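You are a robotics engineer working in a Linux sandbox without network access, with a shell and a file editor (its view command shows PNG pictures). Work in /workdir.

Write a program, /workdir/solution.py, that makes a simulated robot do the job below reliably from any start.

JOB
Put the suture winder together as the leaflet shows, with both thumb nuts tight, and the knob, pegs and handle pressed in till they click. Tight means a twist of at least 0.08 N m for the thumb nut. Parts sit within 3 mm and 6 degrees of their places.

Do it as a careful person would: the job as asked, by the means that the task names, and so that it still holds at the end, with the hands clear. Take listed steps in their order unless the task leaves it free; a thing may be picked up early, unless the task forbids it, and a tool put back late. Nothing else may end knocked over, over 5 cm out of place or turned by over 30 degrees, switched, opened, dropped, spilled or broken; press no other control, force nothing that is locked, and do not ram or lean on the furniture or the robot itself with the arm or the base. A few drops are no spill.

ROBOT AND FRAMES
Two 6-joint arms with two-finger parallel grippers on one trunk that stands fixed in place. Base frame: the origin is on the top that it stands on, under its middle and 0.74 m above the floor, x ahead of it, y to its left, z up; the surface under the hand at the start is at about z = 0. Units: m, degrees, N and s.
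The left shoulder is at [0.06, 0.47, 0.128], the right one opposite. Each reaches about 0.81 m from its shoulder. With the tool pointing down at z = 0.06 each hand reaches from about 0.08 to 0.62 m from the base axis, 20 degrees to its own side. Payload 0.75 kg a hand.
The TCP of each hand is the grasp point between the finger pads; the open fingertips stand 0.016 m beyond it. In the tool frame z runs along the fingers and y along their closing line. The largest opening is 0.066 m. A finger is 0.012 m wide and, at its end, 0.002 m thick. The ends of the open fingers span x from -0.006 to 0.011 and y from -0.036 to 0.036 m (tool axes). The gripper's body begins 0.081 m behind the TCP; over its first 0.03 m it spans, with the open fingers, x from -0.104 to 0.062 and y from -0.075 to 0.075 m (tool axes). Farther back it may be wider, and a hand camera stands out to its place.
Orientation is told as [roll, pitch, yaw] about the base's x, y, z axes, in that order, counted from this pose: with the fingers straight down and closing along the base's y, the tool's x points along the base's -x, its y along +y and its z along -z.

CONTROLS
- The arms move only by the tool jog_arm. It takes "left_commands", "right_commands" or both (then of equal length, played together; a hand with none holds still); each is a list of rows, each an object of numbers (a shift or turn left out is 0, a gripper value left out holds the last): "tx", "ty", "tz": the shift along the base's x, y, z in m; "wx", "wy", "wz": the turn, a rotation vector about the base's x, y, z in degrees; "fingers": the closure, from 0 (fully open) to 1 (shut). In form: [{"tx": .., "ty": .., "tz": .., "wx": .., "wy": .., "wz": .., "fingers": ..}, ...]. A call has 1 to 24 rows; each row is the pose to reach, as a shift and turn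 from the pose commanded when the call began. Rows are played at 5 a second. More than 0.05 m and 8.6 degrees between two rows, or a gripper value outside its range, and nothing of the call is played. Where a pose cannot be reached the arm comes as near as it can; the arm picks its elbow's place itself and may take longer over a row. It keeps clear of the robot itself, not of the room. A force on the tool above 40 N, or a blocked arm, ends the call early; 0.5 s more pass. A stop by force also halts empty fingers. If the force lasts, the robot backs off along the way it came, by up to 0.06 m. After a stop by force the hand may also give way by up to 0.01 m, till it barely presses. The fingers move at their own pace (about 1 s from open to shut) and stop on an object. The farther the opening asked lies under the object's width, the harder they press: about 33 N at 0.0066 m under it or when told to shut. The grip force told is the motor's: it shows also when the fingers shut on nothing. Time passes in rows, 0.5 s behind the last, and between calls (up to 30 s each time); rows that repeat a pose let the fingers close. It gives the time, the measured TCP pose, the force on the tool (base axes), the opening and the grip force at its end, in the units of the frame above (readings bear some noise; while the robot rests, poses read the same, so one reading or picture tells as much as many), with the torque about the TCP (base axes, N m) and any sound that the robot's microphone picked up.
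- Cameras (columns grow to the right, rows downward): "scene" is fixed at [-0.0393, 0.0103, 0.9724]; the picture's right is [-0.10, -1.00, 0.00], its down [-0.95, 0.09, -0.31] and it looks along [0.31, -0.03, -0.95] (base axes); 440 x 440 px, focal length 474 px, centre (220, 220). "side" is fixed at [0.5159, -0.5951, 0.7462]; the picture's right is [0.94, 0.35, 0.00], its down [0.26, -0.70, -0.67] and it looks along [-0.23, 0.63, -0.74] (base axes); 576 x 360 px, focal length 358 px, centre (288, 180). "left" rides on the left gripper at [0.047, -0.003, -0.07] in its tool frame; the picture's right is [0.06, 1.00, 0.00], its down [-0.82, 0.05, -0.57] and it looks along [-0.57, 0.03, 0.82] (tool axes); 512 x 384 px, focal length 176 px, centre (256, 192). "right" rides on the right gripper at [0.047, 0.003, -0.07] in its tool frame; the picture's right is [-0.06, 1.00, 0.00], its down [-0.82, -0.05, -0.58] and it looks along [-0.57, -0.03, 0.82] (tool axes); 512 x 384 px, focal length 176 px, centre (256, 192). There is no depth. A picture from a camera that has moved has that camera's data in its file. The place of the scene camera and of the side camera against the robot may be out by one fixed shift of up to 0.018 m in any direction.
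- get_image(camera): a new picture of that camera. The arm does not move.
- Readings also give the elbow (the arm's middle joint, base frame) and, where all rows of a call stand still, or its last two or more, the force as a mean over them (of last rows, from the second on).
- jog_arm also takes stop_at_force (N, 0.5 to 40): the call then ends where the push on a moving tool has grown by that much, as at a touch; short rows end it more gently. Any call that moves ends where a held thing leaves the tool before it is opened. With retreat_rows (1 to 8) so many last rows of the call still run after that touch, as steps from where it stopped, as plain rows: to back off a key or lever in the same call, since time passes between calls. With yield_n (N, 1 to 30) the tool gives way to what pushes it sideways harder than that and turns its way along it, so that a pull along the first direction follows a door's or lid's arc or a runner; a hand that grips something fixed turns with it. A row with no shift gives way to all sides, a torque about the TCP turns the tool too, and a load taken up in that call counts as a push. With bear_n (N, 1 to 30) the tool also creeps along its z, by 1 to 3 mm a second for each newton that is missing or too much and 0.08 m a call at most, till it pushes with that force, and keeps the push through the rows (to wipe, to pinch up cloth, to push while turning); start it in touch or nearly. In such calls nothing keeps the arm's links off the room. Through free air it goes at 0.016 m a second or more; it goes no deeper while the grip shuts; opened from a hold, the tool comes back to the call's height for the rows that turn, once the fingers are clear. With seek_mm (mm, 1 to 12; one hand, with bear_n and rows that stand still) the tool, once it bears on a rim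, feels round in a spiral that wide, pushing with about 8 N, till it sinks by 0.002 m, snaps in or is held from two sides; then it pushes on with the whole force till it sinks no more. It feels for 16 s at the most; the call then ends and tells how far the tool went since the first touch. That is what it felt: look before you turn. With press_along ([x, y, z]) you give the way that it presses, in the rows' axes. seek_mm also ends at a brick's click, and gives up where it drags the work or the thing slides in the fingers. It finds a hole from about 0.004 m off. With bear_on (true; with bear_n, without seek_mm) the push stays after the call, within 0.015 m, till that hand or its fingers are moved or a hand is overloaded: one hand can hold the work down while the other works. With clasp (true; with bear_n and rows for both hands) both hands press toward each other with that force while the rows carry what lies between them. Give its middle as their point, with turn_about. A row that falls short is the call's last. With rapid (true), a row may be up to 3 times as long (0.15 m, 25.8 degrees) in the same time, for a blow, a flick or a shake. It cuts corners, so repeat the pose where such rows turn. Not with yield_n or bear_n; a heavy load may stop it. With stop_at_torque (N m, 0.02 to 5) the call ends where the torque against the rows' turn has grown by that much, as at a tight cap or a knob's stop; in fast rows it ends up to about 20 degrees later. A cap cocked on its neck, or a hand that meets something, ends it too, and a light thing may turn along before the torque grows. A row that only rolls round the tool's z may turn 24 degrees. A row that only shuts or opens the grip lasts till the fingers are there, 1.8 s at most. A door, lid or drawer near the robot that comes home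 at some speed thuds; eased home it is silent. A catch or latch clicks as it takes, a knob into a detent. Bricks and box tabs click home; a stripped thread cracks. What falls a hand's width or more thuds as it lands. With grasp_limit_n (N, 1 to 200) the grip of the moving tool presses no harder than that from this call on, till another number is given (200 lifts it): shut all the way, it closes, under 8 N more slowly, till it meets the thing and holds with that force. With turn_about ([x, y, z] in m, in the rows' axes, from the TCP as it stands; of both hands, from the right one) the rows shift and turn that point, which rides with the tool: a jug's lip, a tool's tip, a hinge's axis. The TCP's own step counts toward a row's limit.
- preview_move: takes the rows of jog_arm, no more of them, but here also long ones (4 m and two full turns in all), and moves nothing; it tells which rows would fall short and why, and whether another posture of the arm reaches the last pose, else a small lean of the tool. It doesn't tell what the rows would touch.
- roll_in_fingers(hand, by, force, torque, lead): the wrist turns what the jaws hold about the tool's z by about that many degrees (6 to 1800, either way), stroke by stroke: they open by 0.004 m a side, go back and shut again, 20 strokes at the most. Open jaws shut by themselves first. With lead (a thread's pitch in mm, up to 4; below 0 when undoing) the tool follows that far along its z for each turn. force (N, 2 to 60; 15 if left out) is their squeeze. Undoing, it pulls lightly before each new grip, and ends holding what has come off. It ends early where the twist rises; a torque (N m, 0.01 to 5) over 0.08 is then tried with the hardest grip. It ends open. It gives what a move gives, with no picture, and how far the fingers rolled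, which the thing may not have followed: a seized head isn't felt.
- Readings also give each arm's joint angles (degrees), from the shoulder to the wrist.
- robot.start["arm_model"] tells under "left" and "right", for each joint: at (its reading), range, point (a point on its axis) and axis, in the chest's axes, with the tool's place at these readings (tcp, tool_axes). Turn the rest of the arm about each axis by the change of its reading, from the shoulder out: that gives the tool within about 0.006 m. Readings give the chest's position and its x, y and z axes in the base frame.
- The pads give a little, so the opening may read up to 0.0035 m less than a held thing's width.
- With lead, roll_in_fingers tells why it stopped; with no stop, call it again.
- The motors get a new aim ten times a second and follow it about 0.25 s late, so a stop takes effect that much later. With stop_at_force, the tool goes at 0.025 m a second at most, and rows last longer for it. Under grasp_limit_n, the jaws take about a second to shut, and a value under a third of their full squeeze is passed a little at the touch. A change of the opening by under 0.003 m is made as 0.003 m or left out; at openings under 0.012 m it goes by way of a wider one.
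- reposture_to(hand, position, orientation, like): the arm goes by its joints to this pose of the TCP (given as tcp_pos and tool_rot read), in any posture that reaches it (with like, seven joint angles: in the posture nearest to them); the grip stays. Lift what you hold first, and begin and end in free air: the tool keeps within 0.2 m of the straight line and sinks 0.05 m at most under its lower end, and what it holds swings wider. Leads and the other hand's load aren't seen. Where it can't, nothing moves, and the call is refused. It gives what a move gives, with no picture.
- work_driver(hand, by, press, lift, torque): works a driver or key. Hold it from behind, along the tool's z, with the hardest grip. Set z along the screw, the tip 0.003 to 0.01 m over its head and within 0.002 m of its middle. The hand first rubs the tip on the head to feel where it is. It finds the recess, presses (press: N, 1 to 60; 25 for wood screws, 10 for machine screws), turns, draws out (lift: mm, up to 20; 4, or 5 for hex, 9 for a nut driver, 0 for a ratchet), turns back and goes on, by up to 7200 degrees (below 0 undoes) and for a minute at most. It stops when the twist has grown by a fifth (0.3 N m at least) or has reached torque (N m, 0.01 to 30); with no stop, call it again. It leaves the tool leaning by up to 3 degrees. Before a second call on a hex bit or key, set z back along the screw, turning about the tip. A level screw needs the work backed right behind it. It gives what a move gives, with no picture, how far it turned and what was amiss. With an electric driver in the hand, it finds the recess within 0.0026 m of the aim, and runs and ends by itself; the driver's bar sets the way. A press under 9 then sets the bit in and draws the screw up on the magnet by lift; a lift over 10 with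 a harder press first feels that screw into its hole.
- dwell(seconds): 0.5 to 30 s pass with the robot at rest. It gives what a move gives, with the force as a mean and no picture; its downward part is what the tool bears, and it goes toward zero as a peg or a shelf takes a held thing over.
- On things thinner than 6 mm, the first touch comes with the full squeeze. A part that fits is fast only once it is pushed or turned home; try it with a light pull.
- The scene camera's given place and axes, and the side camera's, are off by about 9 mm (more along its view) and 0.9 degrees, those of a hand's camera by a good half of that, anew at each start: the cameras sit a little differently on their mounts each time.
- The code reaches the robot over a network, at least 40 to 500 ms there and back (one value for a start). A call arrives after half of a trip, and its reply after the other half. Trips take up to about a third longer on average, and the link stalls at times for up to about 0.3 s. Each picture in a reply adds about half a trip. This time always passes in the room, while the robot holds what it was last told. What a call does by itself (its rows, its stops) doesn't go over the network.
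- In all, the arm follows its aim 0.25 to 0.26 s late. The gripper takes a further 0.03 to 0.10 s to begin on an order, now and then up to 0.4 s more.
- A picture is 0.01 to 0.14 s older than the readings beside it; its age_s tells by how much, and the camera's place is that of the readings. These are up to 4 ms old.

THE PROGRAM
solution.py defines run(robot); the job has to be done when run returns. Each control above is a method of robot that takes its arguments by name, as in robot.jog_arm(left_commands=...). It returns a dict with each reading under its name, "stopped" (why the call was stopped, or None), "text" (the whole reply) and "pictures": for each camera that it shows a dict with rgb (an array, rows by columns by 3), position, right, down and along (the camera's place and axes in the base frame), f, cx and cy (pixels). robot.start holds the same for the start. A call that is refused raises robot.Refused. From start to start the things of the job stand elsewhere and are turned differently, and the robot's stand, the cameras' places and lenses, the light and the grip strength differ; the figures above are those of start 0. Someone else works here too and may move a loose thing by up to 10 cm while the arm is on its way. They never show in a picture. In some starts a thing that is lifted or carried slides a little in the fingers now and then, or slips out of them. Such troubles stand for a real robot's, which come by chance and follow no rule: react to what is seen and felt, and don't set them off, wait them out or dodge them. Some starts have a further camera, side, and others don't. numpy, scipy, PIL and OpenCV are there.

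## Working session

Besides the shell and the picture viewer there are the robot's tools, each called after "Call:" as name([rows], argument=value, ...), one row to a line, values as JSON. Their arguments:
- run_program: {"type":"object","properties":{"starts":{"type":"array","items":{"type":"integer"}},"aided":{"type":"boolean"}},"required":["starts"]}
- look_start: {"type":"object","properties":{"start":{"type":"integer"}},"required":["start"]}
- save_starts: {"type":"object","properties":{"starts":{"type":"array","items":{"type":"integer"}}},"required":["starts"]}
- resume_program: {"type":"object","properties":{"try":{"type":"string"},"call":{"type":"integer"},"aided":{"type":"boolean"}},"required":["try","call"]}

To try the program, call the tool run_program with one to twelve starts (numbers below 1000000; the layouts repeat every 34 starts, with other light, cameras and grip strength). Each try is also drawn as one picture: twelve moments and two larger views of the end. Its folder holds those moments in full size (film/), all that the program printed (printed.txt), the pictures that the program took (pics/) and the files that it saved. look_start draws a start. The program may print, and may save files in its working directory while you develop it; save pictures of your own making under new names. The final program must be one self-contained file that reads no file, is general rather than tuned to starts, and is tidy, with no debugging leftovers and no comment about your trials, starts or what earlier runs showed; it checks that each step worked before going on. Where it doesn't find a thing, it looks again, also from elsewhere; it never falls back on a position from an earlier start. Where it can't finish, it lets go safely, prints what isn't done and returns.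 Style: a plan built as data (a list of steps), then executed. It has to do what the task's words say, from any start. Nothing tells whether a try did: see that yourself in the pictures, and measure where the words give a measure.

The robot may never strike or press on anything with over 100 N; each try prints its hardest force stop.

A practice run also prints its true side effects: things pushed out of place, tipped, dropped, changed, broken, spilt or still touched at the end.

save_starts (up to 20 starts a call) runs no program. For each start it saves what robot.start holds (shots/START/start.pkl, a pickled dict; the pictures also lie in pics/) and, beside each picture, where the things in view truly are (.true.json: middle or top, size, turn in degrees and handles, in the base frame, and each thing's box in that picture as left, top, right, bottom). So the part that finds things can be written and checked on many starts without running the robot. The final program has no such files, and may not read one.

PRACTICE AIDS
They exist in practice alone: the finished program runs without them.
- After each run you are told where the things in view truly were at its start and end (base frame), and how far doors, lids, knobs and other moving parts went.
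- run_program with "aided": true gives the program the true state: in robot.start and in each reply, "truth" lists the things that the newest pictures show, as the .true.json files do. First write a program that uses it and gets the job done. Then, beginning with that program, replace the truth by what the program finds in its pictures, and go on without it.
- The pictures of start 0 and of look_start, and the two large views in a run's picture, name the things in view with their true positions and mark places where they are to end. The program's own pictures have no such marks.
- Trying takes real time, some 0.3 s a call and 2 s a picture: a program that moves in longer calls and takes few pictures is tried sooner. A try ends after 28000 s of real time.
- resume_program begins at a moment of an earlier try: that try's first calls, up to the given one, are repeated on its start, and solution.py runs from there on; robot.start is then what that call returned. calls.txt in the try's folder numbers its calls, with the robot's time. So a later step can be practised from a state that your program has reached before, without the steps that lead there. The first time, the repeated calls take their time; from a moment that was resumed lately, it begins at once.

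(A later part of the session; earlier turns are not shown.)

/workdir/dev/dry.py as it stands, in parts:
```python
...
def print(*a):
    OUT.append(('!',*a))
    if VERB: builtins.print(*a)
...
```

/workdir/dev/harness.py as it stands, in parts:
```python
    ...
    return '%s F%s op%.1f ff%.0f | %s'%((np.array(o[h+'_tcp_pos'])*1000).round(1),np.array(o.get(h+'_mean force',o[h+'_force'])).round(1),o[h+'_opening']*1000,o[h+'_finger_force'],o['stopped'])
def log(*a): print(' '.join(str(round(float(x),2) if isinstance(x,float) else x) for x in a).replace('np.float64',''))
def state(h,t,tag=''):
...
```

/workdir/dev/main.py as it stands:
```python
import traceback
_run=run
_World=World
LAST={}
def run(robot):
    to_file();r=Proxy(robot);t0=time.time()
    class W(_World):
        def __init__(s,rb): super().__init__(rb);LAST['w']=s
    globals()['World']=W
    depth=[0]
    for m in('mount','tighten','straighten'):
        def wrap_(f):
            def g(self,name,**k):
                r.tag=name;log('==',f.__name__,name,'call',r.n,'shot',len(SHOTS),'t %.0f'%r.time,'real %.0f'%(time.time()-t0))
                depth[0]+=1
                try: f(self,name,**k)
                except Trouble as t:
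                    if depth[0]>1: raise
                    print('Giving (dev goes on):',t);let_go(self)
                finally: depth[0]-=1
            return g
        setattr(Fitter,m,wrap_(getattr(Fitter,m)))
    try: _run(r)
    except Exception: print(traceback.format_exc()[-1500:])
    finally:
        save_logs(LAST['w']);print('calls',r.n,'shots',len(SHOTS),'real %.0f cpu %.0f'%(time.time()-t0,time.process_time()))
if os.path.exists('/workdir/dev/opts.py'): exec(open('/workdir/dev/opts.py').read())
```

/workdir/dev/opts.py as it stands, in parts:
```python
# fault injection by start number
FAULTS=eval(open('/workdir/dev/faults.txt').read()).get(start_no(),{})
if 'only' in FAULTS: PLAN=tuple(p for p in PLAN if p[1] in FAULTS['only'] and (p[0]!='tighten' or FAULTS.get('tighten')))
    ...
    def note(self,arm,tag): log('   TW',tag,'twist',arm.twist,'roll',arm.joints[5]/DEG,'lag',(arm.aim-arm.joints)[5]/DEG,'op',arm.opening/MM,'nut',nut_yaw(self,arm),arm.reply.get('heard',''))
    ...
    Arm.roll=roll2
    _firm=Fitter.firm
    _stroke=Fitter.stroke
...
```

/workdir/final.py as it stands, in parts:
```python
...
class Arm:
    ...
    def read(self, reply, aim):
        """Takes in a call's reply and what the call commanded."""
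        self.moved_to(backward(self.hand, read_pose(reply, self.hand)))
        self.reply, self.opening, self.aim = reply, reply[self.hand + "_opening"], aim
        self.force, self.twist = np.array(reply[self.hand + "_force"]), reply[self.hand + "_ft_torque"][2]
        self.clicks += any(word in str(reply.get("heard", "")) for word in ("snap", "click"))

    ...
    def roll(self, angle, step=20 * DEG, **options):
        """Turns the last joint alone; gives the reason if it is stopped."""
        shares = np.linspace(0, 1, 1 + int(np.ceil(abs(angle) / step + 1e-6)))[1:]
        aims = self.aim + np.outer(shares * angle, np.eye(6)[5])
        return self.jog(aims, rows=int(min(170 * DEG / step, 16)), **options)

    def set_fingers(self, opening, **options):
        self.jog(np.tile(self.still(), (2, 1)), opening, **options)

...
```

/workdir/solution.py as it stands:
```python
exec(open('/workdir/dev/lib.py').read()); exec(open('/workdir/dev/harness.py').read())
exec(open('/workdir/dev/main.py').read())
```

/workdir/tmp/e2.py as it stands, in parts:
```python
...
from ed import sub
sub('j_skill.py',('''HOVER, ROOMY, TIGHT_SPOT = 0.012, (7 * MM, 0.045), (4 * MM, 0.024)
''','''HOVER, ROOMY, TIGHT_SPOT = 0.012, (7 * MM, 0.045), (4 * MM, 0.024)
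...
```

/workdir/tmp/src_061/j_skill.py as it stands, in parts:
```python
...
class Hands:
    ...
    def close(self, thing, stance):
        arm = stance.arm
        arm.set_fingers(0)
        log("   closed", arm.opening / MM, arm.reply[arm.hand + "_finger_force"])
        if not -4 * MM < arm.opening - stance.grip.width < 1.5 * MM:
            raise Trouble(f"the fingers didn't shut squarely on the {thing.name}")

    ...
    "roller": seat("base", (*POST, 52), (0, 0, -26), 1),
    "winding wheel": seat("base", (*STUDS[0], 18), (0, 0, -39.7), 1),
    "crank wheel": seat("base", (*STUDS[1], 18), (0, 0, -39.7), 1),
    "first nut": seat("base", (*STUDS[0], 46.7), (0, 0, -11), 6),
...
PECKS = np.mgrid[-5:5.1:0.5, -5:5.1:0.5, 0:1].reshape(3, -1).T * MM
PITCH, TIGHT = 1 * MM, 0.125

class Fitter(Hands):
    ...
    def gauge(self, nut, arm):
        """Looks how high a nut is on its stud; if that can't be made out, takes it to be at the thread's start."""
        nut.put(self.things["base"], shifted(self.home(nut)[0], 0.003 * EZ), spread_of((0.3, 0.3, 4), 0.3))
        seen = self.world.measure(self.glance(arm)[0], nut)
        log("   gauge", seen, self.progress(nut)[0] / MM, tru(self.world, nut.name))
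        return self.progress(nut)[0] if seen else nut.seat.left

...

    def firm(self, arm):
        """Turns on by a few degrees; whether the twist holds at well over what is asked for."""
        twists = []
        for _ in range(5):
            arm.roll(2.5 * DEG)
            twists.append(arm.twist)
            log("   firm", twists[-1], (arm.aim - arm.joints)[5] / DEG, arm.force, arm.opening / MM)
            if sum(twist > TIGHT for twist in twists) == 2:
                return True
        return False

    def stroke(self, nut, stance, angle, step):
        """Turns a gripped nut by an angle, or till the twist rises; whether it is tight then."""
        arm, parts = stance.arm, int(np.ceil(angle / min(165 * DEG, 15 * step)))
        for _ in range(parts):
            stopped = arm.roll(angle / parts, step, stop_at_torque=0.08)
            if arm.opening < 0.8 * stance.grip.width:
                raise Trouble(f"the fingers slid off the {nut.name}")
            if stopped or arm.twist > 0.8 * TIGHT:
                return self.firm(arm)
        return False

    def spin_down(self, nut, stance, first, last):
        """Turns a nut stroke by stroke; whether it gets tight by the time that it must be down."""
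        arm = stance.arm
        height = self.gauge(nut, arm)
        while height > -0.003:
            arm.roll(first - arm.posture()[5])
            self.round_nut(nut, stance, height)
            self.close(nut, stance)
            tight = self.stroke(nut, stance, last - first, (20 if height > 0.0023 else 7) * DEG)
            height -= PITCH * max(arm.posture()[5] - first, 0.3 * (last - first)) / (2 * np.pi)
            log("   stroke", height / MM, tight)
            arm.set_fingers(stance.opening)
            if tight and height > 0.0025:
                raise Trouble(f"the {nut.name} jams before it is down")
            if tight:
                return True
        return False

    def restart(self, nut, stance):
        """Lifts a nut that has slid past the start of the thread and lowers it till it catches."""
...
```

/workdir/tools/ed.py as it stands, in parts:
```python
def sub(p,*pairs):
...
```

```bash
cd /workdir && cp final.py solution.py; for s in 93 107; do echo "#### $s"; grep -E "TW|== tighten" runs/064_start$s/dev.txt | awk '/== tighten/{print;n=0;next} {buf[n++]=$0} /tight declared/{for(i=(n>9?n-9:0);i<n;i++)print buf[i];p=1;next} p&&/TW/{print} /closed/{p=0}' | grep -v "^$" | cut -c4-110 | head -100; done
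```

```text
#### 93
tighten first nut call 137 shot 43 t 228 real 140
TW roll 102.7  twist 0.03 roll 47.4 lag 0.17 op 20.9 nut (-153.0, 54.0) 
TW roll 102.7  twist -0.03 roll 150.13 lag 0.11 op 20.9 nut (104.0, 54.0) 
TW closed twist 0.04 roll -157.11 lag -0.0 op 20.7 nut (104.0, 54.0) 
TW roll 102.7  twist -0.03 roll -54.74 lag 0.3 op 20.7 nut (2.0, 54.0) 
TW roll 102.7  twist 0.01 roll 48.05 lag 0.18 op 20.7 nut (-100.0, 53.0) 
TW roll 102.7 stop twist 0.02 roll 149.9 lag 0.01 op 20.7 nut (161.0, 53.0) 
TW roll 2.5  twist 0.14 roll 151.69 lag 0.72 op 20.6 nut (160.0, 53.0) 
TW roll 2.5  twist 0.16 roll 154.42 lag 0.49 op 20.6 nut (158.0, 53.0) 
TW tight declared
TW roll 2.5  twist 0.18 roll 156.69 lag 0.73 op 20.6 nut (156.0, 53.0) 
TW roll 2.5  twist 0.2 roll 158.7 lag 1.21 op 20.6 nut (154.0, 53.0) 
TW roll 2.5  twist 0.27 roll 161.36 lag 1.05 op 20.6 nut (153.0, 53.0) 
TW roll 2.5  twist 0.27 roll 164.09 lag 0.82 op 20.6 nut (153.0, 53.0) 
TW roll 2.5  twist 0.2 roll 166.26 lag 1.16 op 20.6 nut (153.0, 53.0) 
TW roll 2.5  twist 0.15 roll 169.28 lag 0.63 op 20.6 nut (153.0, 53.0) 
TW roll 2.5  twist 0.21 roll 171.18 lag 1.23 op 20.6 nut (153.0, 53.0) 
TW roll 2.5  twist 0.13 roll 174.09 lag 0.82 op 20.6 nut (154.0, 53.0) 
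TW roll 2.5  twist 0.17 roll 174.52 lag 2.89 op 20.6 nut (154.0, 53.0) 
TW roll 2.5  twist 0.11 roll 174.96 lag 4.96 op 20.6 nut (154.0, 53.0) 
TW undo
TW roll -1.5  twist -0.12 roll 174.68 lag 3.73 op 20.6 nut (154.0, 53.0) 
TW roll -1.5  twist -0.14 roll 172.84 lag 4.07 op 20.6 nut (155.0, 53.0) 
TW roll -1.5  twist -0.2 roll 171.88 lag 3.53 op 20.6 nut (156.0, 53.0) 
TW roll -1.5  twist -0.19 roll 170.5 lag 3.41 op 20.6 nut (158.0, 53.0) 
TW roll -1.5  twist -0.22 roll 168.92 lag 3.49 op 20.6 nut (159.0, 53.0) 
TW roll -1.5  twist -0.19 roll 167.33 lag 3.58 op 20.6 nut (160.0, 53.0) 
TW roll -1.5  twist -0.17 roll 165.5 lag 3.91 op 20.6 nut (162.0, 53.0) 
TW roll -1.5  twist -0.19 roll 164.02 lag 3.89 op 20.6 nut (163.0, 53.0) 
TW roll -1.5  twist -0.19 roll 162.54 lag 3.87 op 20.6 nut (165.0, 53.0) 
TW roll -1.5  twist -0.16 roll 161.06 lag 3.85 op 20.6 nut (166.0, 53.0) 
TW roll -1.5  twist -0.14 roll 159.49 lag 3.92 op 20.6 nut (168.0, 53.0) 
TW roll -1.5  twist -0.11 roll 157.98 lag 3.93 op 20.6 nut (170.0, 53.0) 
TW roll -1.5  twist -0.11 roll 156.53 lag 3.88 op 20.6 nut (171.0, 53.0) 
TW roll -1.5  twist -0.12 roll 154.75 lag 4.16 op 20.6 nut (173.0, 53.0) 
TW roll -1.5  twist -0.12 roll 153.57 lag 3.84 op 20.6 nut (174.0, 53.0) 
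TW roll -1.5  twist -0.1 roll 151.79 lag 4.12 op 20.6 nut (176.0, 53.0) 
TW roll -1.5  twist -0.04 roll 150.48 lag 3.93 op 20.6 nut (177.0, 53.0) 
TW roll -1.5  twist -0.1 roll 148.8 lag 4.11 op 20.6 nut (179.0, 53.0) 
TW roll -1.5  twist -0.04 roll 147.52 lag 3.89 op 20.6 nut (-179.0, 53.0) 
TW roll -1.5  twist -0.06 roll 145.76 lag 4.15 op 20.6 nut (-178.0, 53.0) 
TW roll -1.5  twist -0.07 roll 144.18 lag 4.23 op 20.6 nut (-176.0, 53.0) 
TW roll -1.5  twist -0.08 roll 142.8 lag 4.12 op 20.6 nut (-175.0, 53.0) 
TW roll -1.5  twist -0.07 roll 141.32 lag 4.1 op 20.6 nut (-173.0, 53.0) 
TW roll -1.5  twist -0.07 roll 139.94 lag 3.97 op 20.6 nut (-172.0, 53.0) 
tighten second nut call 315 shot 52 t 408 real 268
TW closed twist -0.03 roll -165.47 lag 4.22 op 20.6 nut (-136.0, 59.0) 
TW roll 2.5  twist 0.05 roll 48.44 lag 4.69 op 20.6 nut (-8.0, 53.0) 
TW roll 2.5  twist 0.06 roll 50.9 lag 4.74 op 20.6 nut (-11.0, 53.0) 
TW roll 2.5  twist 0.06 roll 53.54 lag 4.6 op 20.6 nut (-13.0, 53.0) 
TW closed twist 0.02 roll -165.24 lag 4.56 op 20.6 nut (-10.0, 53.0) 
TW roll 102.7  twist 0.04 roll -62.43 lag 4.42 op 20.6 nut (-112.0, 53.0) 
TW roll 102.7 stop twist 0.01 roll -34.12 lag 0.68 op 20.6 nut (-132.0, 53.0) 
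TW roll 2.5  twist 0.17 roll -32.06 lag 1.11 op 20.6 nut (-134.0, 53.0) 
TW roll 2.5  twist 0.19 roll -29.51 lag 1.06 op 20.6 nut (-136.0, 53.0) 
TW tight declared
TW undo
TW roll -1.5  twist -0.01 roll -29.61 lag -0.34 op 20.6 nut (-136.0, 53.0) 
TW roll -1.5  twist -0.21 roll -30.55 lag -0.89 op 20.6 nut (-135.0, 53.0) 
TW roll -1.5  twist -0.2 roll -32.11 lag -0.83 op 20.6 nut (-133.0, 53.0) 
TW roll -1.5  twist -0.17 roll -33.59 lag -0.86 op 20.6 nut (-132.0, 53.0) 
TW roll -1.5  twist -0.21 roll -35.01 lag -0.94 op 20.6 nut (-130.0, 53.0) 
TW roll -1.5  twist -0.18 roll -36.67 lag -0.78 op 20.6 nut (-129.0, 53.0) 
TW roll -1.5  twist -0.15 roll -38.24 lag -0.71 op 20.6 nut (-127.0, 53.0) 
TW roll -1.5  twist -0.17 roll -39.66 lag -0.79 op 20.6 nut (-126.0, 53.0) 
TW roll -1.5  twist -0.17 roll -41.11 lag -0.83 op 20.6 nut (-124.0, 53.0) 
TW roll -1.5  twist -0.17 roll -42.88 lag -0.56 op 20.6 nut (-123.0, 53.0) 
TW roll -1.5  twist -0.13 roll -44.09 lag -0.85 op 20.6 nut (-121.0, 53.0) 
TW roll -1.5  twist -0.14 roll -45.64 lag -0.81 op 20.6 nut (-120.0, 53.0) 
TW roll -1.5  twist -0.11 roll -47.21 lag -0.74 op 20.6 nut (-118.0, 53.0) 
TW roll -1.5  twist -0.12 roll -48.75 lag -0.7 op 20.6 nut (-117.0, 53.0) 
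TW roll -1.5  twist -0.12 roll -50.23 lag -0.71 op 20.6 nut (-115.0, 53.0) 
TW roll -1.5  twist -0.06 roll -51.73 lag -0.72 op 20.6 nut (-114.0, 53.0) 
TW roll -1.5  twist -0.07 roll -53.36 lag -0.58 op 20.6 nut (-112.0, 53.0) 
TW roll -1.5  twist -0.04 roll -55.03 lag -0.41 op 20.6 nut (-110.0, 53.0) 
TW roll -1.5  twist -0.03 roll -56.68 lag -0.27 op 20.6 nut (-109.0, 53.0) 
TW roll -1.5  twist -0.03 roll -57.66 lag -0.78 op 20.6 nut (-108.0, 53.0) 
TW roll -1.5  twist -0.06 roll -59.14 lag -0.81 op 20.6 nut (-106.0, 53.0) 
TW roll -1.5  twist -0.02 roll -61.06 lag -0.39 op 20.6 nut (-104.0, 53.0) 
TW roll -1.5  twist -0.03 roll -62.43 lag -0.52 op 20.6 nut (-102.0, 53.0) 
TW roll -1.5  twist -0.06 roll -63.71 lag -0.74 op 20.6 nut (-101.0, 53.0) 
#### 107
tighten first nut call 157 shot 46 t 303 real 176
TW closed twist 0.01 roll -156.81 lag 0.24 op 20.5 nut (-14.0, 54.0) 
TW roll 102.7  twist 0.06 roll -54.54 lag 0.64 op 20.5 nut (-115.0, 54.0) 
TW roll 102.7  twist 0.09 roll 48.05 lag 0.72 op 20.5 nut (142.0, 53.0) 
TW roll 102.7  twist 0.02 roll 151.11 lag 0.33 op 20.5 nut (39.0, 53.0) 
TW closed twist 0.02 roll -156.71 lag 0.07 op 20.6 nut (39.0, 53.0) 
TW roll 102.7 stop twist 0.0 roll -100.75 lag 0.07 op 20.6 nut (-17.0, 53.0) 
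TW roll 2.5  twist 0.16 roll -98.7 lag 0.53 op 20.6 nut (-19.0, 53.0) 
TW roll 2.5  twist 0.2 roll -96.54 lag 0.86 op 20.6 nut (-21.0, 53.0) 
TW tight declared
TW roll 2.5  twist 0.15 roll -93.91 lag 0.73 op 20.6 nut (-23.0, 53.0) 
TW roll 2.5  twist 0.15 roll -91.16 lag 0.49 op 20.6 nut (-26.0, 53.0) 
TW roll 2.5  twist 0.27 roll -89.45 lag 1.27 op 20.6 nut (-27.0, 53.0) 
TW roll 2.5  twist 0.28 roll -86.84 lag 1.17 op 20.6 nut (-27.0, 53.0) 
TW roll 2.5  twist 0.31 roll -84.69 lag 1.51 op 20.8 nut (-27.0, 53.0) 
TW roll 2.5  twist 0.23 roll -81.85 lag 1.18 op 20.9 nut (-27.0, 53.0) 
TW roll 2.5  twist 0.19 roll -79.29 lag 1.11 op 20.9 nut (-27.0, 53.0) 
TW roll 2.5  twist 0.15 roll -76.5 lag 0.83 op 20.9 nut (-27.0, 53.0) 
TW roll 2.5  twist 0.18 roll -73.99 lag 0.82 op 20.8 nut (-27.0, 53.0) 
TW roll 2.5  twist 0.12 roll -71.49 lag 0.81 op 20.8 nut (-27.0, 53.0) 
TW undo
TW roll -1.5  twist -0.05 roll -71.59 lag -0.59 op 20.8 nut (-27.0, 53.0) 
TW roll -1.5  twist -0.15 roll -72.8 lag -0.88 op 20.6 nut (-26.0, 53.0) 
TW roll -1.5  twist -0.16 roll -74.11 lag -1.06 op 20.8 nut (-25.0, 53.0) 
TW roll -1.5  twist -0.16 roll -75.56 lag -1.12 op 20.8 nut (-23.0, 53.0) 
TW roll -1.5  twist -0.15 roll -76.96 lag -1.22 op 20.8 nut (-22.0, 53.0) 
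TW roll -1.5  twist -0.15 roll -78.78 lag -0.89 op 20.8 nut (-20.0, 53.0) 
TW roll -1.5  twist -0.16 roll -80.16 lag -1.01 op 20.8 nut (-19.0, 53.0) 
TW roll -1.5  twist -0.16 roll -81.46 lag -1.21 op 20.8 nut (-18.0, 53.0) 
TW roll -1.5  twist -0.17 roll -83.05 lag -1.13 op 20.8 nut (-16.0, 53.0) 
TW roll -1.5  twist -0.13 roll -84.91 lag -0.77 op 20.8 nut (-14.0, 53.0) 
TW roll -1.5  twist -0.13 roll -86.3 lag -0.88 op 20.8 nut (-13.0, 53.0) 
TW roll -1.5  twist -0.13 roll -87.69 lag -0.99 op 20.8 nut (-12.0, 53.0) 
TW roll -1.5  twist -0.15 roll -89.48 lag -0.7 op 20.8 nut (-10.0, 53.0) 
TW roll -1.5  twist -0.14 roll -91.06 lag -0.62 op 20.8 nut (-8.0, 53.0) 
TW roll -1.5  twist -0.11 roll -92.24 lag -0.93 op 20.8 nut (-7.0, 53.0) 
TW roll -1.5  twist -0.05 roll -93.89 lag -0.78 op 20.8 nut (-5.0, 53.0) 
TW roll -1.5  twist -0.14 roll -95.48 lag -0.7 op 20.8 nut (-4.0, 53.0) 
TW roll -1.5  twist -0.11 roll -96.95 lag -0.73 op 20.8 nut (-2.0, 53.0) 
TW roll -1.5  twist -0.07 roll -98.6 lag -0.58 op 20.8 nut (0.0, 53.0) 
TW roll -1.5  twist -0.08 roll -100.17 lag -0.51 op 20.8 nut (1.0, 53.0) 
TW roll -1.5  twist -0.04 roll -101.56 lag -0.62 op 20.8 nut (3.0, 53.0) 
TW roll -1.5  twist -0.07 roll -103.37 lag -0.31 op 20.8 nut (4.0, 53.0) 
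TW roll -1.5  twist -0.04 roll -104.55 lag -0.63 op 20.8 nut (6.0, 53.0) 
TW roll -1.5  twist -0.03 roll -106.32 lag -0.36 op 20.8 nut (8.0, 53.0) 
tighten second nut call 357 shot 55 t 565 real 343
TW closed twist -0.02 roll -156.64 lag 0.16 op 20.6 nut (-100.0, 59.0) 
TW roll 102.7  twist 0.09 roll -54.36 lag 0.52 op 20.6 nut (116.0, 54.0) 
TW roll 102.7  twist 0.04 roll 48.4 lag 0.43 op 20.6 nut (12.0, 53.0) 
TW roll 102.7  twist 0.1 roll 151.09 lag 0.41 op 20.6 nut (-91.0, 53.0) 
TW closed twist 0.03 roll -156.61 lag -0.06 op 20.9 nut (-88.0, 53.0) 
TW roll 102.7 stop twist 0.01 roll -98.56 lag 0.08 op 20.9 nut (-146.0, 53.0) 
TW roll 2.5  twist 0.12 roll -96.69 lag 0.71 op 20.9 nut (-148.0, 53.0) 
TW roll 2.5  twist 0.15 roll -94.32 lag 0.85 op 20.9 nut (-150.0, 53.0) 
TW roll 2.5  twist 0.14 roll -92.05 lag 1.07 op 20.9 nut (-152.0, 53.0) 
TW tight declared
TW undo
TW roll -1.5  twist -0.07 roll -92.15 lag -0.33 op 20.9 nut (-152.0, 53.0) 
TW roll -1.5  twist -0.16 roll -93.33 lag -0.64 op 20.9 nut (-151.0, 53.0) 
TW roll -1.5  twist -0.11 roll -94.71 lag -0.76 op 20.9 nut (-150.0, 53.0) 
TW roll -1.5  twist -0.09 roll -96.18 lag -0.8 op 20.9 nut (-148.0, 53.0) 
TW roll -1.5  twist -0.12 roll -97.77 lag -0.71 op 20.9 nut (-147.0, 53.0) 
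TW roll -1.5  twist -0.18 roll -99.24 lag -0.74 op 20.9 nut (-145.0, 53.0) 
TW roll -1.5  twist -0.12 roll -100.82 lag -0.66 op 20.9 nut (-144.0, 53.0) 
TW roll -1.5  twist -0.1 roll -102.29 lag -0.69 op 20.9 nut (-142.0, 53.0) 
TW roll -1.5  twist -0.15 roll -103.87 lag -0.61 op 20.9 nut (-140.0, 53.0) 
TW roll -1.5  twist -0.08 roll -105.64 lag -0.34 op 20.9 nut (-139.0, 53.0) 
TW roll -1.5  twist -0.1 roll -106.99 lag -0.49 op 20.9 nut (-137.0, 53.0) 
TW roll -1.5  twist -0.11 roll -108.66 lag -0.32 op 20.9 nut (-136.0, 53.0) 
TW roll -1.5  twist -0.11 roll -110.06 lag -0.42 op 20.9 nut (-134.0, 53.0) 
TW roll -1.5  twist -0.07 roll -111.49 lag -0.48 op 20.9 nut (-133.0, 53.0) 
TW roll -1.5  twist -0.09 roll -113.28 lag -0.2 op 20.9 nut (-131.0, 53.0) 
TW roll -1.5  twist -0.05 roll -114.54 lag -0.44 op 20.9 nut (-130.0, 53.0) 
TW roll -1.5  twist -0.08 roll -116.1 lag -0.38 op 20.9 nut (-128.0, 53.0) 
TW roll -1.5  twist -0.05 roll -117.66 lag -0.32 op 20.9 nut (-127.0, 53.0) 
TW roll -1.5  twist -0.07 roll -118.85 lag -0.63 op 20.9 nut (-126.0, 53.0) 
TW roll -1.5  twist -0.08 roll -120.54 lag -0.44 op 20.9 nut (-124.0, 53.0) 
TW roll -1.5  twist -0.08 roll -122.14 lag -0.34 op 20.9 nut (-122.0, 53.0) 
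TW roll -1.5  twist -0.08 roll -123.48 lag -0.5 op 20.9 nut (-121.0, 53.0) 
TW roll -1.5  twist -0.07 roll -125.04 lag -0.44 op 20.9 nut (-119.0, 53.0) 
TW roll -1.5  twist -0.08 roll -126.48 lag -0.5 op 20.9 nut (-118.0, 53.0) 
```

```bash
cd /workdir && cat > tmp/ramp.py <<'E'
import re,glob,numpy as np,sys
U=[]
for d in sorted(glob.glob('runs/064_*')):
    txt=open(d+'/dev.txt').read().split('== tighten')[1:]
    for part in txt:
        name=part[:11]
        if 'TW undo' not in part: continue
        a,b=part.split('TW undo');a1,a2=a.split('TW tight declared')
        P=lambda t:[(float(x),float(y)) for x,y in re.findall(r'twist (\S+) roll.*?nut \((\S+),',t)]
        pre,ext,undo=P(a1),P(a2),P(b)
        decl=pre[-1][1];w=lambda x:(x+180)%360-180
        stop=min([w(y-decl) for _,y in ext] or [0])
        print(d[-8:],name,'declared',[t for t,_ in pre[-3:]],'left to the stop',-stop if ext else None,'undo',[round(-np.mean([t for t,y in undo if lo<=w(y-decl)-stop<lo+5] or [np.nan]),2) for lo in range(1,36,5)])
        if ext: U+=[(w(y-decl)-stop,-t) for t,y in undo[1:]]
U=np.array(U)
for lo in range(0,36,4):
    m=(U[:,0]>=lo)&(U[:,0]<lo+4)
    if m.any(): print(lo,m.sum(),U[m,1].mean().round(3))
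E
python3 tmp/ramp.py 2>/dev/null | sed 's/np.float64//g'
```

```text
start106  first nut  declared [0.13, 0.16, 0.16] left to the stop 7.0 undo [(0.18), (0.18), (0.14), (0.12), (0.1), (0.06), (0.02)]
start106  second nut declared [0.12, 0.18, 0.14] left to the stop None undo [(0.16), (0.13), (0.09), (0.05), (0.04), (0.04), (nan)]
start107  first nut  declared [0.0, 0.16, 0.2] left to the stop 6.0 undo [(0.16), (0.16), (0.14), (0.13), (0.1), (0.06), (0.05)]
start107  second nut declared [0.12, 0.15, 0.14] left to the stop None undo [(0.12), (0.13), (0.11), (0.1), (0.07), (0.08), (0.08)]
_start93  first nut  declared [0.02, 0.14, 0.16] left to the stop 5.0 undo [(0.16), (0.19), (0.16), (0.11), (0.09), (0.07), (0.07)]
_start93  second nut declared [0.01, 0.17, 0.19] left to the stop None undo [(0.19), (0.18), (0.16), (0.12), (0.08), (0.04), (0.04)]
_start98  first nut  declared [0.11, 0.16, 0.22] left to the stop 5.0 undo [(0.18), (0.16), (0.11), (0.12), (0.08), (0.03), (0.06)]
_start98  second nut declared [0.11, 0.12, 0.18] left to the stop None undo [(0.13), (0.11), (0.1), (0.06), (0.03), (0.06), (0.02)]
0 8 0.17
4 13 0.178
8 11 0.163
12 12 0.133
16 9 0.122
20 12 0.104
24 9 0.073
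28 12 0.052
32 6 0.055
```

```bash
cd /workdir && python3 - <<'E'
import sys;sys.path.insert(0,'tools')
from ed import sub
sub('j_skill.py',
('''PITCH, TIGHT = 1 * MM, 0.125''','''PITCH, TIGHT, HARD_DOWN = 1 * MM, 0.125, 0.2'''),
('''    def firm(self, arm):
        """Turns on by a few degrees; whether the twist holds at well over what is asked for."""
        twists = []
        for _ in range(5):
            arm.roll(2.5 * DEG)
            twists.append(arm.twist)
            log("   firm", twists[-1], (arm.aim - arm.joints)[5] / DEG, arm.force, arm.opening / MM)
            if sum(twist > TIGHT for twist in twists) == 2:
                return True
        return False
''','''    def firm(self, arm, enough):
        """Turns on by a few degrees, or till the twist is enough; whether it holds at well over what is asked for."""
        twists = []
        while len(twists) < 6 and sum(twist > enough for twist in twists) < 2:
            arm.roll(2.5 * DEG)
            twists.append(arm.twist)
            log("   firm", twists[-1], (arm.aim - arm.joints)[5] / DEG, arm.force, arm.opening / MM)
        return sum(twist > TIGHT for twist in twists) >= 2
'''),
('''                return self.firm(arm)
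''','''                return self.firm(arm, TIGHT)
'''),
('''        """Turns a nut stroke by stroke; whether it gets tight by the time that it must be down."""
        arm = stance.arm
        height = self.gauge(nut, arm)
        while height > -0.003:
''','''        """Turns a nut stroke by stroke; whether it gets tight by the time that it must be down.

        Once it feels snug, a last short turn with a new grip draws it home and checks the twist again.
        """
        arm, snug = stance.arm, False
        height = self.gauge(nut, arm)
        while snug or height > -0.003:
'''),
('''            tight = self.stroke(nut, stance, last - first, (20 if height > 0.0023 else 7) * DEG)
''','''            step = (20 if height > 0.0023 else 7) * DEG
            tight = self.firm(arm, HARD_DOWN) if snug else self.stroke(nut, stance, last - first, step)
'''),
('''            if tight:
                return True
        return False

    def restart''','''            if tight and snug:
                return True
            snug = tight
        return False

    def restart'''))
E
python3 - <<'E'
p='/workdir/dev/opts.py';t=open(p).read()
i=t.index("    _firm=Fitter.firm")
t=t[:i]+'''    _spin=Fitter.spin_down
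    def spin2(self,nut,stance,first,last):
        LAST['f']=self;arm=stance.arm
        ok=_spin(self,nut,stance,first,last)
        if ok:
            note(self,arm,'open');log('   TW tight declared')
            self.close(nut,stance)
            for _ in range(6): arm.roll(2.5*DEG)
            log('   TW undo')
            for _ in range(6): arm.roll(-1.5*DEG)
            arm.set_fingers(stance.opening)
        return ok
    Fitter.spin_down=spin2
    PLAN=tuple(p for p in PLAN if p[0]!='straighten')
'''
open(p,'w').write(t)
f={s:{'only':['winding wheel','crank wheel','first nut','second nut'],'tighten':1,'twist':1} for s in (93,107,106,98,92,116,112,97)}
open('/workdir/dev/faults.txt','w').write(repr(f))
E
grep -n -A14 "def firm" src/j_skill.py; grep -n -A26 "def spin_down" src/j_skill.py; cp dev/dev_solution.py solution.py
```

```text
572:    def firm(self, arm, enough):
573-        """Turns on by a few degrees, or till the twist is enough; whether it holds at well over what is asked for."""
574-        twists = []
575-        while len(twists) < 6 and sum(twist > enough for twist in twists) < 2:
576-            arm.roll(2.5 * DEG)
577-            twists.append(arm.twist)
578-            log("   firm", twists[-1], (arm.aim - arm.joints)[5] / DEG, arm.force, arm.opening / MM)
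579-        return sum(twist > TIGHT for twist in twists) >= 2
580-
581-    def stroke(self, nut, stance, angle, step):
582-        """Turns a gripped nut by an angle, or till the twist rises; whether it is tight then."""
583-        arm, parts = stance.arm, int(np.ceil(angle / min(165 * DEG, 15 * step)))
584-        for _ in range(parts):
585-            stopped = arm.roll(angle / parts, step, stop_at_torque=0.08)
586-            if arm.opening < 0.8 * stance.grip.width:
592:    def spin_down(self, nut, stance, first, last):
593-        """Turns a nut stroke by stroke; whether it gets tight by the time that it must be down.
594-
595-        Once it feels snug, a last short turn with a new grip draws it home and checks the twist again.
596-        """
597-        arm, snug = stance.arm, False
598-        height = self.gauge(nut, arm)
599-        while snug or height > -0.003:
600-            arm.roll(first - arm.posture()[5])
601-            self.round_nut(nut, stance, height)
602-            self.close(nut, stance)
603-            step = (20 if height > 0.0023 else 7) * DEG
604-            tight = self.firm(arm, HARD_DOWN) if snug else self.stroke(nut, stance, last - first, step)
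605-            height -= PITCH * max(arm.posture()[5] - first, 0.3 * (last - first)) / (2 * np.pi)
606-            log("   stroke", height / MM, tight)
607-            arm.set_fingers(stance.opening)
608-            if tight and height > 0.0025:
609-                raise Trouble(f"the {nut.name} jams before it is down")
610-            if tight and snug:
611-                return True
612-            snug = tight
613-        return False
614-
615-    def restart(self, nut, stance):
616-        """Lifts a nut that has slid past the start of the thread and lowers it till it catches."""
617-        arm = stance.arm
618-        height = self.gauge(nut, arm)
```

Call:
run_program(starts=[93,107,106,98,92,116,112,97], aided=true)

```text
start 93: the program ran to its end; ended at 586 s after 430 calls; force stops 0; side effects: none; picture: runs/065_start93/film.png
truly, at the start (base frame, m): winder base middle [0.232, 0.014, 0.04], turned 91.0 degrees; yellow line reel middle [0.46, 0.266, 0.055], turned -57.0 degrees; reel axle middle [0.373, 0.3, 0.022], turned -177.0 degrees; guide roller middle [0.297, 0.394, 0.01], turned -11.0 degrees; winding wheel middle [0.547, -0.25, 0.014], turned -15.0 degrees; crank wheel middle [0.382, -0.418, 0.014], turned 68.0 degrees; axle knob middle [0.368, 0.226, 0.022], turned 174.0 degrees; thumb nut middle [0.357, 0.031, 0.006], turned 155.0 degrees; thumb nut middle [0.451, -0.063, 0.006], turned 143.0 degrees; winding peg middle [0.381, -0.164, 0.038], turned -74.0 degrees; winding peg middle [0.393, -0.207, 0.038], turned -74.0 degrees; crank handle middle [0.244, -0.305, 0.008], turned -100.0 degrees; spool rest middle [0.421, 0.27, 0.017], turned -96.0 degrees; peg block middle [0.393, -0.207, 0.009], turned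 -74.0 degrees; leaflet middle [0.632, 0.034, 0.133], turned -90.0 degrees
truly, at the end (base frame, m): winder base middle [0.232, 0.014, 0.04], turned 91.0 degrees; yellow line reel middle [0.46, 0.266, 0.055], turned -57.0 degrees; reel axle middle [0.373, 0.3, 0.022], turned -177.0 degrees; guide roller middle [0.297, 0.394, 0.01], turned -11.0 degrees; winding wheel middle [0.267, 0.045, 0.032], turned 90.0 degrees; crank wheel middle [0.219, 0.107, 0.032], turned 90.0 degrees; axle knob middle [0.368, 0.226, 0.022], turned 174.0 degrees; thumb nut middle [0.219, 0.106, 0.053], turned -133.0 degrees; thumb nut middle [0.267, 0.045, 0.053], turned 101.0 degrees; winding peg middle [0.381, -0.164, 0.038], turned -74.0 degrees; winding peg middle [0.393, -0.207, 0.038], turned -74.0 degrees; crank handle middle [0.244, -0.305, 0.008], turned -100.0 degrees; spool rest middle [0.421, 0.27, 0.017], turned -96.0 degrees; peg block middle [0.393, -0.207, 0.009], turned -74.0 degrees
calls 430 shots 56 real 400 cpu 34

start 107: the program ran to its end; ended at 687 s after 428 calls; force stops 0; side effects: none; picture: runs/065_start107/film.png
truly, at the start (base frame, m): winder base middle [0.255, -0.032, 0.04], turned 102.0 degrees; yellow line reel middle [0.286, 0.266, 0.055], turned -33.0 degrees; reel axle middle [0.193, 0.262, 0.022], turned -153.0 degrees; guide roller middle [0.406, 0.091, 0.01], turned 26.0 degrees; winding wheel middle [0.448, -0.04, 0.014], turned -171.0 degrees; crank wheel middle [0.429, -0.44, 0.014], turned -161.0 degrees; axle knob middle [0.218, 0.192, 0.022], turned -162.0 degrees; thumb nut middle [0.157, -0.249, 0.006], turned 17.0 degrees; thumb nut middle [0.573, -0.257, 0.006], turned 37.0 degrees; winding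 peg middle [0.429, -0.26, 0.038], turned -70.0 degrees; winding peg middle [0.445, -0.302, 0.038], turned -70.0 degrees; crank handle middle [0.269, -0.295, 0.008], turned -64.0 degrees; spool rest middle [0.248, 0.254, 0.017], turned -72.0 degrees; peg block middle [0.445, -0.303, 0.009], turned -70.0 degrees; leaflet middle [0.632, -0.015, 0.133], turned -90.0 degrees
truly, at the end (base frame, m): winder base middle [0.255, -0.032, 0.04], turned 102.0 degrees; yellow line reel middle [0.286, 0.266, 0.055], turned -33.0 degrees; reel axle middle [0.193, 0.262, 0.022], turned -153.0 degrees; guide roller middle [0.406, 0.091, 0.01], turned 26.0 degrees; winding wheel middle [0.283, 0.004, 0.032], turned -78.0 degrees; crank wheel middle [0.224, 0.056, 0.032], turned 104.0 degrees; axle knob middle [0.218, 0.192, 0.022], turned -162.0 degrees; thumb nut middle [0.224, 0.056, 0.053], turned -161.0 degrees; thumb nut middle [0.283, 0.005, 0.053], turned -50.0 degrees; winding peg middle [0.429, -0.26, 0.038], turned -70.0 degrees; winding peg middle [0.445, -0.302, 0.038], turned -70.0 degrees; crank handle middle [0.269, -0.295, 0.008], turned -64.0 degrees; spool rest middle [0.248, 0.254, 0.017], turned -72.0 degrees; peg block middle [0.445, -0.303, 0.009], turned -70.0 degrees
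calls 428 shots 54 real 475 cpu 36

start 106: the program ran to its end; ended at 776 s after 433 calls; force stops 0; side effects: none; picture: runs/065_start106/film.png
truly, at the start (base frame, m): winder base middle [0.406, -0.024, 0.04], turned -101.0 degrees; yellow line reel middle [0.433, 0.325, 0.055], turned -43.0 degrees; reel axle middle [0.341, 0.338, 0.022], turned -163.0 degrees; guide roller middle [0.211, -0.061, 0.01], turned -115.0 degrees; winding wheel middle [0.47, -0.318, 0.014], turned 48.0 degrees; crank wheel middle [0.183, -0.142, 0.014], turned 73.0 degrees; axle knob middle [0.352, 0.264, 0.022], turned -172.0 degrees; thumb nut middle [0.193, -0.279, 0.006], turned 41.0 degrees; thumb nut middle [0.143, 0.025, 0.006], turned 125.0 degrees; winding peg middle [0.316, -0.267, 0.038], turned -91.0 degrees; winding peg middle [0.315, -0.312, 0.038], turned -91.0 degrees; crank handle middle [0.247, -0.307, 0.008], turned 131.0 degrees; peg block middle [0.315, -0.312, 0.009], turned -91.0 degrees; spool rest middle [0.394, 0.32, 0.017], turned -82.0 degrees; leaflet middle [0.632, -0.015, 0.133], turned -90.0 degrees
truly, at the end (base frame, m): winder base middle [0.406, -0.024, 0.04], turned -101.0 degrees; yellow line reel middle [0.433, 0.325, 0.055], turned -43.0 degrees; reel axle middle [0.341, 0.338, 0.022], turned -163.0 degrees; guide roller middle [0.211, -0.061, 0.01], turned -115.0 degrees; winding wheel middle [0.366, -0.046, 0.032], turned -101.0 degrees; crank wheel middle [0.4, -0.116, 0.032], turned -103.0 degrees; axle knob middle [0.352, 0.264, 0.022], turned -172.0 degrees; thumb nut middle [0.366, -0.046, 0.053], turned 164.0 degrees; thumb nut middle [0.4, -0.117, 0.053], turned 171.0 degrees; winding peg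 middle [0.316, -0.267, 0.038], turned -91.0 degrees; winding peg middle [0.315, -0.312, 0.038], turned -91.0 degrees; crank handle middle [0.247, -0.307, 0.008], turned 131.0 degrees; peg block middle [0.315, -0.312, 0.009], turned -91.0 degrees; spool rest middle [0.394, 0.32, 0.017], turned -82.0 degrees
calls 433 shots 56 real 518 cpu 38

start 98: the program ran to its end; ended at 746 s after 414 calls; force stops 0; side effects: none; picture: runs/065_start98/film.png
truly, at the start (base frame, m): winder base middle [0.41, -0.027, 0.04], turned -93.0 degrees; yellow line reel middle [0.383, 0.281, 0.055], turned -81.0 degrees; reel axle middle [0.318, 0.348, 0.022], turned 159.0 degrees; guide roller middle [0.255, 0.154, 0.01], turned 98.0 degrees; winding wheel middle [0.138, -0.088, 0.014], turned -30.0 degrees; crank wheel middle [0.08, -0.272, 0.014], turned -9.0 degrees; axle knob middle [0.282, 0.282, 0.022], turned 150.0 degrees; thumb nut middle [0.231, 0.062, 0.006], turned 139.0 degrees; thumb nut middle [0.33, -0.228, 0.006], turned 54.0 degrees; winding peg middle [0.41, -0.224, 0.038], turned -104.0 degrees; winding peg middle [0.399, -0.267, 0.038], turned -104.0 degrees; crank handle middle [0.235, -0.283, 0.008], turned 159.0 degrees; peg block middle [0.399, -0.267, 0.009], turned -104.0 degrees; spool rest middle [0.348, 0.301, 0.017], turned -120.0 degrees; leaflet middle [0.635, -0.002, 0.133], turned -90.0 degrees
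truly, at the end (base frame, m): winder base middle [0.409, -0.028, 0.04], turned -93.0 degrees; yellow line reel middle [0.383, 0.281, 0.055], turned -81.0 degrees; reel axle middle [0.318, 0.348, 0.022], turned 159.0 degrees; guide roller middle [0.255, 0.154, 0.01], turned 98.0 degrees; winding wheel middle [0.373, -0.056, 0.032], turned -93.0 degrees; crank wheel middle [0.417, -0.121, 0.032], turned -95.0 degrees; axle knob middle [0.282, 0.282, 0.022], turned 150.0 degrees; thumb nut middle [0.417, -0.12, 0.053], turned -96.0 degrees; thumb nut middle [0.373, -0.056, 0.053], turned -110.0 degrees; winding peg middle [0.41, -0.224, 0.038], turned -104.0 degrees; winding peg middle [0.399, -0.267, 0.038], turned -104.0 degrees; crank handle middle [0.235, -0.283, 0.008], turned 159.0 degrees; spool rest middle [0.348, 0.301, 0.017], turned -120.0 degrees; peg block middle [0.399, -0.267, 0.009], turned -104.0 degrees
calls 414 shots 55 real 489 cpu 37

start 92: the program ran to its end; ended at 600 s after 420 calls; force stops 0; side effects: none; picture: runs/065_start92/film.png
truly, at the start (base frame, m): winder base middle [0.322, 0.03, 0.04], turned -95.0 degrees; yellow line reel middle [0.404, 0.354, 0.055], turned -36.0 degrees; reel axle middle [0.31, 0.355, 0.022], turned -156.0 degrees; guide roller middle [0.187, 0.091, 0.01], turned 10.0 degrees; winding wheel middle [0.43, -0.292, 0.014], turned -98.0 degrees; crank wheel middle [0.09, -0.287, 0.014], turned -100.0 degrees; axle knob middle [0.33, 0.284, 0.022], turned -165.0 degrees; thumb nut middle [0.447, -0.019, 0.006], turned -122.0 degrees; thumb nut middle [0.124, 0.024, 0.006], turned 56.0 degrees; winding peg middle [0.283, -0.241, 0.038], turned -90.0 degrees; winding peg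 middle [0.282, -0.286, 0.038], turned -90.0 degrees; crank handle middle [0.251, -0.182, 0.008], turned 10.0 degrees; leaflet middle [0.582, 0.035, 0.133], turned -90.0 degrees; peg block middle [0.282, -0.286, 0.009], turned -90.0 degrees; spool rest middle [0.365, 0.344, 0.017], turned -75.0 degrees
truly, at the end (base frame, m): winder base middle [0.321, 0.03, 0.04], turned -95.0 degrees; yellow line reel middle [0.404, 0.354, 0.055], turned -36.0 degrees; reel axle middle [0.31, 0.355, 0.022], turned -156.0 degrees; guide roller middle [0.187, 0.091, 0.01], turned 10.0 degrees; winding wheel middle [0.284, 0.003, 0.032], turned 85.0 degrees; crank wheel middle [0.325, -0.064, 0.032], turned -98.0 degrees; axle knob middle [0.33, 0.284, 0.022], turned -165.0 degrees; thumb nut middle [0.284, 0.003, 0.053], turned -139.0 degrees; thumb nut middle [0.325, -0.063, 0.053], turned 12.0 degrees; winding peg middle [0.283, -0.241, 0.038], turned -90.0 degrees; winding peg middle [0.282, -0.286, 0.038], turned -90.0 degrees; crank handle middle [0.251, -0.182, 0.008], turned 10.0 degrees; spool rest middle [0.365, 0.344, 0.017], turned -75.0 degrees; peg block middle [0.282, -0.286, 0.009], turned -90.0 degrees
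calls 420 shots 54 real 417 cpu 32

start 116: the program ran to its end; ended at 598 s after 416 calls; force stops 0; side effects: none; picture: runs/065_start116/film.png
truly, at the start (base frame, m): winder base middle [0.283, -0.052, 0.04], turned 7.0 degrees; yellow line reel middle [0.419, 0.21, 0.055], turned -75.0 degrees; reel axle middle [0.348, 0.27, 0.022], turned 165.0 degrees; guide roller middle [0.396, 0.369, 0.01], turned 175.0 degrees; winding wheel middle [0.426, -0.246, 0.014], turned -106.0 degrees; crank wheel middle [0.129, -0.267, 0.014], turned 12.0 degrees; axle knob middle [0.318, 0.202, 0.022], turned 156.0 degrees; thumb nut middle [0.226, -0.256, 0.006], turned -100.0 degrees; thumb nut middle [0.315, -0.191, 0.006], turned -142.0 degrees; winding peg middle [0.313, -0.258, 0.038], turned -90.0 degrees; winding peg middle [0.312, -0.303, 0.038], turned -90.0 degrees; crank handle middle [0.19, -0.386, 0.008], turned -75.0 degrees; spool rest middle [0.383, 0.227, 0.017], turned -114.0 degrees; peg block middle [0.312, -0.303, 0.009], turned -90.0 degrees; leaflet middle [0.62, -0.018, 0.133], turned -90.0 degrees
truly, at the end (base frame, m): winder base middle [0.283, -0.052, 0.04], turned 7.0 degrees; yellow line reel middle [0.419, 0.21, 0.055], turned -75.0 degrees; reel axle middle [0.348, 0.27, 0.022], turned 165.0 degrees; guide roller middle [0.396, 0.369, 0.01], turned 175.0 degrees; winding wheel middle [0.318, -0.083, 0.032], turned 7.0 degrees; crank wheel middle [0.374, -0.029, 0.032], turned 9.0 degrees; axle knob middle [0.318, 0.202, 0.022], turned 156.0 degrees; thumb nut middle [0.317, -0.083, 0.053], turned -144.0 degrees; thumb nut middle [0.374, -0.029, 0.053], turned -21.0 degrees; winding peg middle [0.313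, -0.258, 0.038], turned -90.0 degrees; winding peg middle [0.312, -0.303, 0.038], turned -90.0 degrees; crank handle middle [0.19, -0.386, 0.008], turned -75.0 degrees; peg block middle [0.312, -0.303, 0.009], turned -90.0 degrees; spool rest middle [0.383, 0.227, 0.017], turned -114.0 degrees
calls 416 shots 54 real 417 cpu 34

start 112: the program ran to its end; ended at 750 s after 481 calls; force stops 0; side effects: none; picture: runs/065_start112/film.png
truly, at the start (base frame, m): winder base middle [0.274, 0.014, 0.04], turned -77.0 degrees; yellow line reel middle [0.0, -0.22, 0.055], turned 123.0 degrees; reel axle middle [0.086, -0.255, 0.022], turned 3.0 degrees; guide roller middle [0.286, -0.249, 0.01], turned -129.0 degrees; winding wheel middle [-0.022, 0.322, 0.014], turned 101.0 degrees; crank wheel middle [0.148, 0.313, 0.014], turned -32.0 degrees; axle knob middle [0.093, -0.181, 0.022], turned -6.0 degrees; thumb nut middle [-0.01, 0.191, 0.006], turned -175.0 degrees; thumb nut middle [-0.246, 0.353, 0.006], turned 87.0 degrees; winding peg middle [0.118, 0.13, 0.038], turned 101.0 degrees; winding peg middle [0.11, 0.174, 0.038], turned 101.0 degrees; crank handle middle [0.007, 0.124, 0.008], turned 4.0 degrees; peg block middle [0.11, 0.174, 0.009], turned 101.0 degrees; spool rest middle [0.039, -0.224, 0.017], turned 84.0 degrees
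truly, at the end (base frame, m): winder base middle [0.274, 0.013, 0.04], turned -77.0 degrees; yellow line reel middle [0.0, -0.22, 0.055], turned 123.0 degrees; reel axle middle [0.086, -0.255, 0.022], turned 3.0 degrees; guide roller middle [0.286, -0.249, 0.01], turned -129.0 degrees; winding wheel middle [0.247, -0.024, 0.032], turned -77.0 degrees; crank wheel middle [0.306, -0.074, 0.032], turned -76.0 degrees; axle knob middle [0.093, -0.181, 0.022], turned -6.0 degrees; thumb nut middle [0.247, -0.024, 0.053], turned 109.0 degrees; thumb nut middle [0.307, -0.074, 0.053], turned -81.0 degrees; winding peg middle [0.118, 0.13, 0.038], turned 101.0 degrees; winding peg middle [0.11, 0.174, 0.038], turned 101.0 degrees; crank handle middle [0.007, 0.124, 0.008], turned 4.0 degrees
Mishap with the winding wheel: the winding wheel isn't where it was seen.
calls 481 shots 71 real 511 cpu 58

start 97: the program ran to its end; ended at 624 s after 440 calls; force stops 0; side effects: none; picture: runs/065_start97/film.png
truly, at the start (base frame, m): winder base middle [0.271, -0.034, 0.04], turned 100.0 degrees; yellow line reel middle [0.436, 0.278, 0.055], turned -79.0 degrees; reel axle middle [0.368, 0.342, 0.022], turned 161.0 degrees; guide roller middle [0.176, 0.276, 0.01], turned -39.0 degrees; winding wheel middle [0.453, -0.187, 0.014], turned 144.0 degrees; crank wheel middle [0.503, -0.427, 0.014], turned -52.0 degrees; axle knob middle [0.335, 0.276, 0.022], turned 152.0 degrees; thumb nut middle [0.409, -0.38, 0.006], turned -67.0 degrees; thumb nut middle [0.376, -0.283, 0.006], turned 52.0 degrees; winding peg middle [0.298, -0.284, 0.038], turned -86.0 degrees; winding peg middle [0.301, -0.329, 0.038], turned -86.0 degrees; crank handle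 middle [0.21, -0.309, 0.008], turned -123.0 degrees; leaflet middle [0.632, -0.038, 0.133], turned -90.0 degrees; spool rest middle [0.401, 0.296, 0.017], turned -118.0 degrees; peg block middle [0.301, -0.329, 0.009], turned -86.0 degrees
truly, at the end (base frame, m): winder base middle [0.271, -0.034, 0.04], turned 100.0 degrees; yellow line reel middle [0.436, 0.278, 0.055], turned -79.0 degrees; reel axle middle [0.368, 0.342, 0.022], turned 161.0 degrees; guide roller middle [0.176, 0.276, 0.01], turned -39.0 degrees; winding wheel middle [0.3, 0.001, 0.032], turned -80.0 degrees; crank wheel middle [0.243, 0.055, 0.032], turned 99.0 degrees; axle knob middle [0.335, 0.276, 0.022], turned 152.0 degrees; thumb nut middle [0.243, 0.055, 0.053], turned 61.0 degrees; thumb nut middle [0.3, 0.001, 0.053], turned -142.0 degrees; winding peg middle [0.298, -0.284, 0.038], turned -86.0 degrees; winding peg middle [0.301, -0.329, 0.038], turned -86.0 degrees; crank handle middle [0.21, -0.309, 0.008], turned -123.0 degrees; peg block middle [0.301, -0.329, 0.009], turned -86.0 degrees; spool rest middle [0.401, 0.296, 0.017], turned -118.0 degrees
calls 440 shots 56 real 429 cpu 35
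```

```bash
cd /workdir && cp final.py solution.py; cat > tmp/ramp2.py <<'E'
import re,glob,numpy as np,sys
w=lambda x:(x+180)%360-180
for d in sorted(glob.glob('runs/%s_*'%sys.argv[1])):
    T=open(d+'/dev.txt').read()
    for part in T.split('== tighten')[1:]:
        if 'TW undo' not in part: print(d,'no undo');continue
        a,b=part.split('TW undo');a1,a2=a.split('TW tight declared')
        P=lambda t:[(float(x),float(y)) for x,y in re.findall(r'twist (\S+) roll.*?nut \((\S+),',t)]
        strokes=re.split(r'   stroke .*',a1)
        snug=P(strokes[-3])[-1][1];conf=P(strokes[-2]);opened=P(strokes[-1])[-1][1];ext=P(a2);undo=P(b)
        print(d[-8:],part[:7],'confirm',[t for t,_ in conf],'gained',[-w(y-snug) for _,y in conf][-1],'after opening',-w(opened-snug),'| left',max(-w(y-opened) for _,y in ext),'undo',round(-np.mean([t for t,_ in undo[2:6]]),2),'crack' in part)
E
python3 tmp/ramp2.py 065
```

```text
start106  first  confirm [0.08, 0.1, 0.13, 0.14, 0.2, 0.19] gained 4.0 after opening 4.0 | left 5.0 undo 0.14 False
start106  second confirm [0.09, 0.07, 0.15, 0.21, 0.17, 0.19] gained -0.0 after opening -0.0 | left 1.0 undo 0.19 False
start107  first  confirm [0.14, 0.16, 0.25, 0.3] gained -0.0 after opening -0.0 | left -0.0 undo 0.2 False
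start107  second confirm [0.24, 0.24] gained -0.0 after opening -0.0 | left -0.0 undo 0.16 False
start112  first  confirm [0.14, 0.21, 0.26] gained -0.0 after opening -0.0 | left -0.0 undo 0.2 False
start112  second confirm [0.16, 0.22, 0.3] gained 1.0 after opening 1.0 | left -0.0 undo 0.16 False
start116  first  confirm [0.25, 0.24] gained -0.0 after opening -1.0 | left 1.0 undo 0.12 False
start116  second confirm [0.27, 0.34] gained 1.0 after opening 1.0 | left -0.0 undo 0.13 False
_start92  first  confirm [0.14, 0.16, 0.23, 0.31] gained 7.0 after opening 7.0 | left -0.0 undo 0.17 False
_start92  second confirm [0.25, 0.26] gained -0.0 after opening -0.0 | left -0.0 undo 0.16 False
_start93  first  confirm [0.14, 0.14, 0.17, 0.19, 0.21, 0.19] gained 10.0 after opening 10.0 | left 2.0 undo 0.18 False
_start93  second confirm [0.15, 0.26, 0.26] gained 3.0 after opening 3.0 | left -0.0 undo 0.14 False
_start97  first  confirm [0.37, 0.38] gained -0.0 after opening -0.0 | left -0.0 undo 0.17 False
_start97  second confirm [0.19, 0.19, 0.24, 0.22] gained -0.0 after opening -0.0 | left -0.0 undo 0.16 False
_start98  first  confirm [0.18, 0.26, 0.32] gained 2.0 after opening 2.0 | left -0.0 undo 0.18 False
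_start98  second confirm [0.19, 0.17, 0.17, 0.29, 0.27] gained -0.0 after opening -0.0 | left -0.0 undo 0.15 False
```

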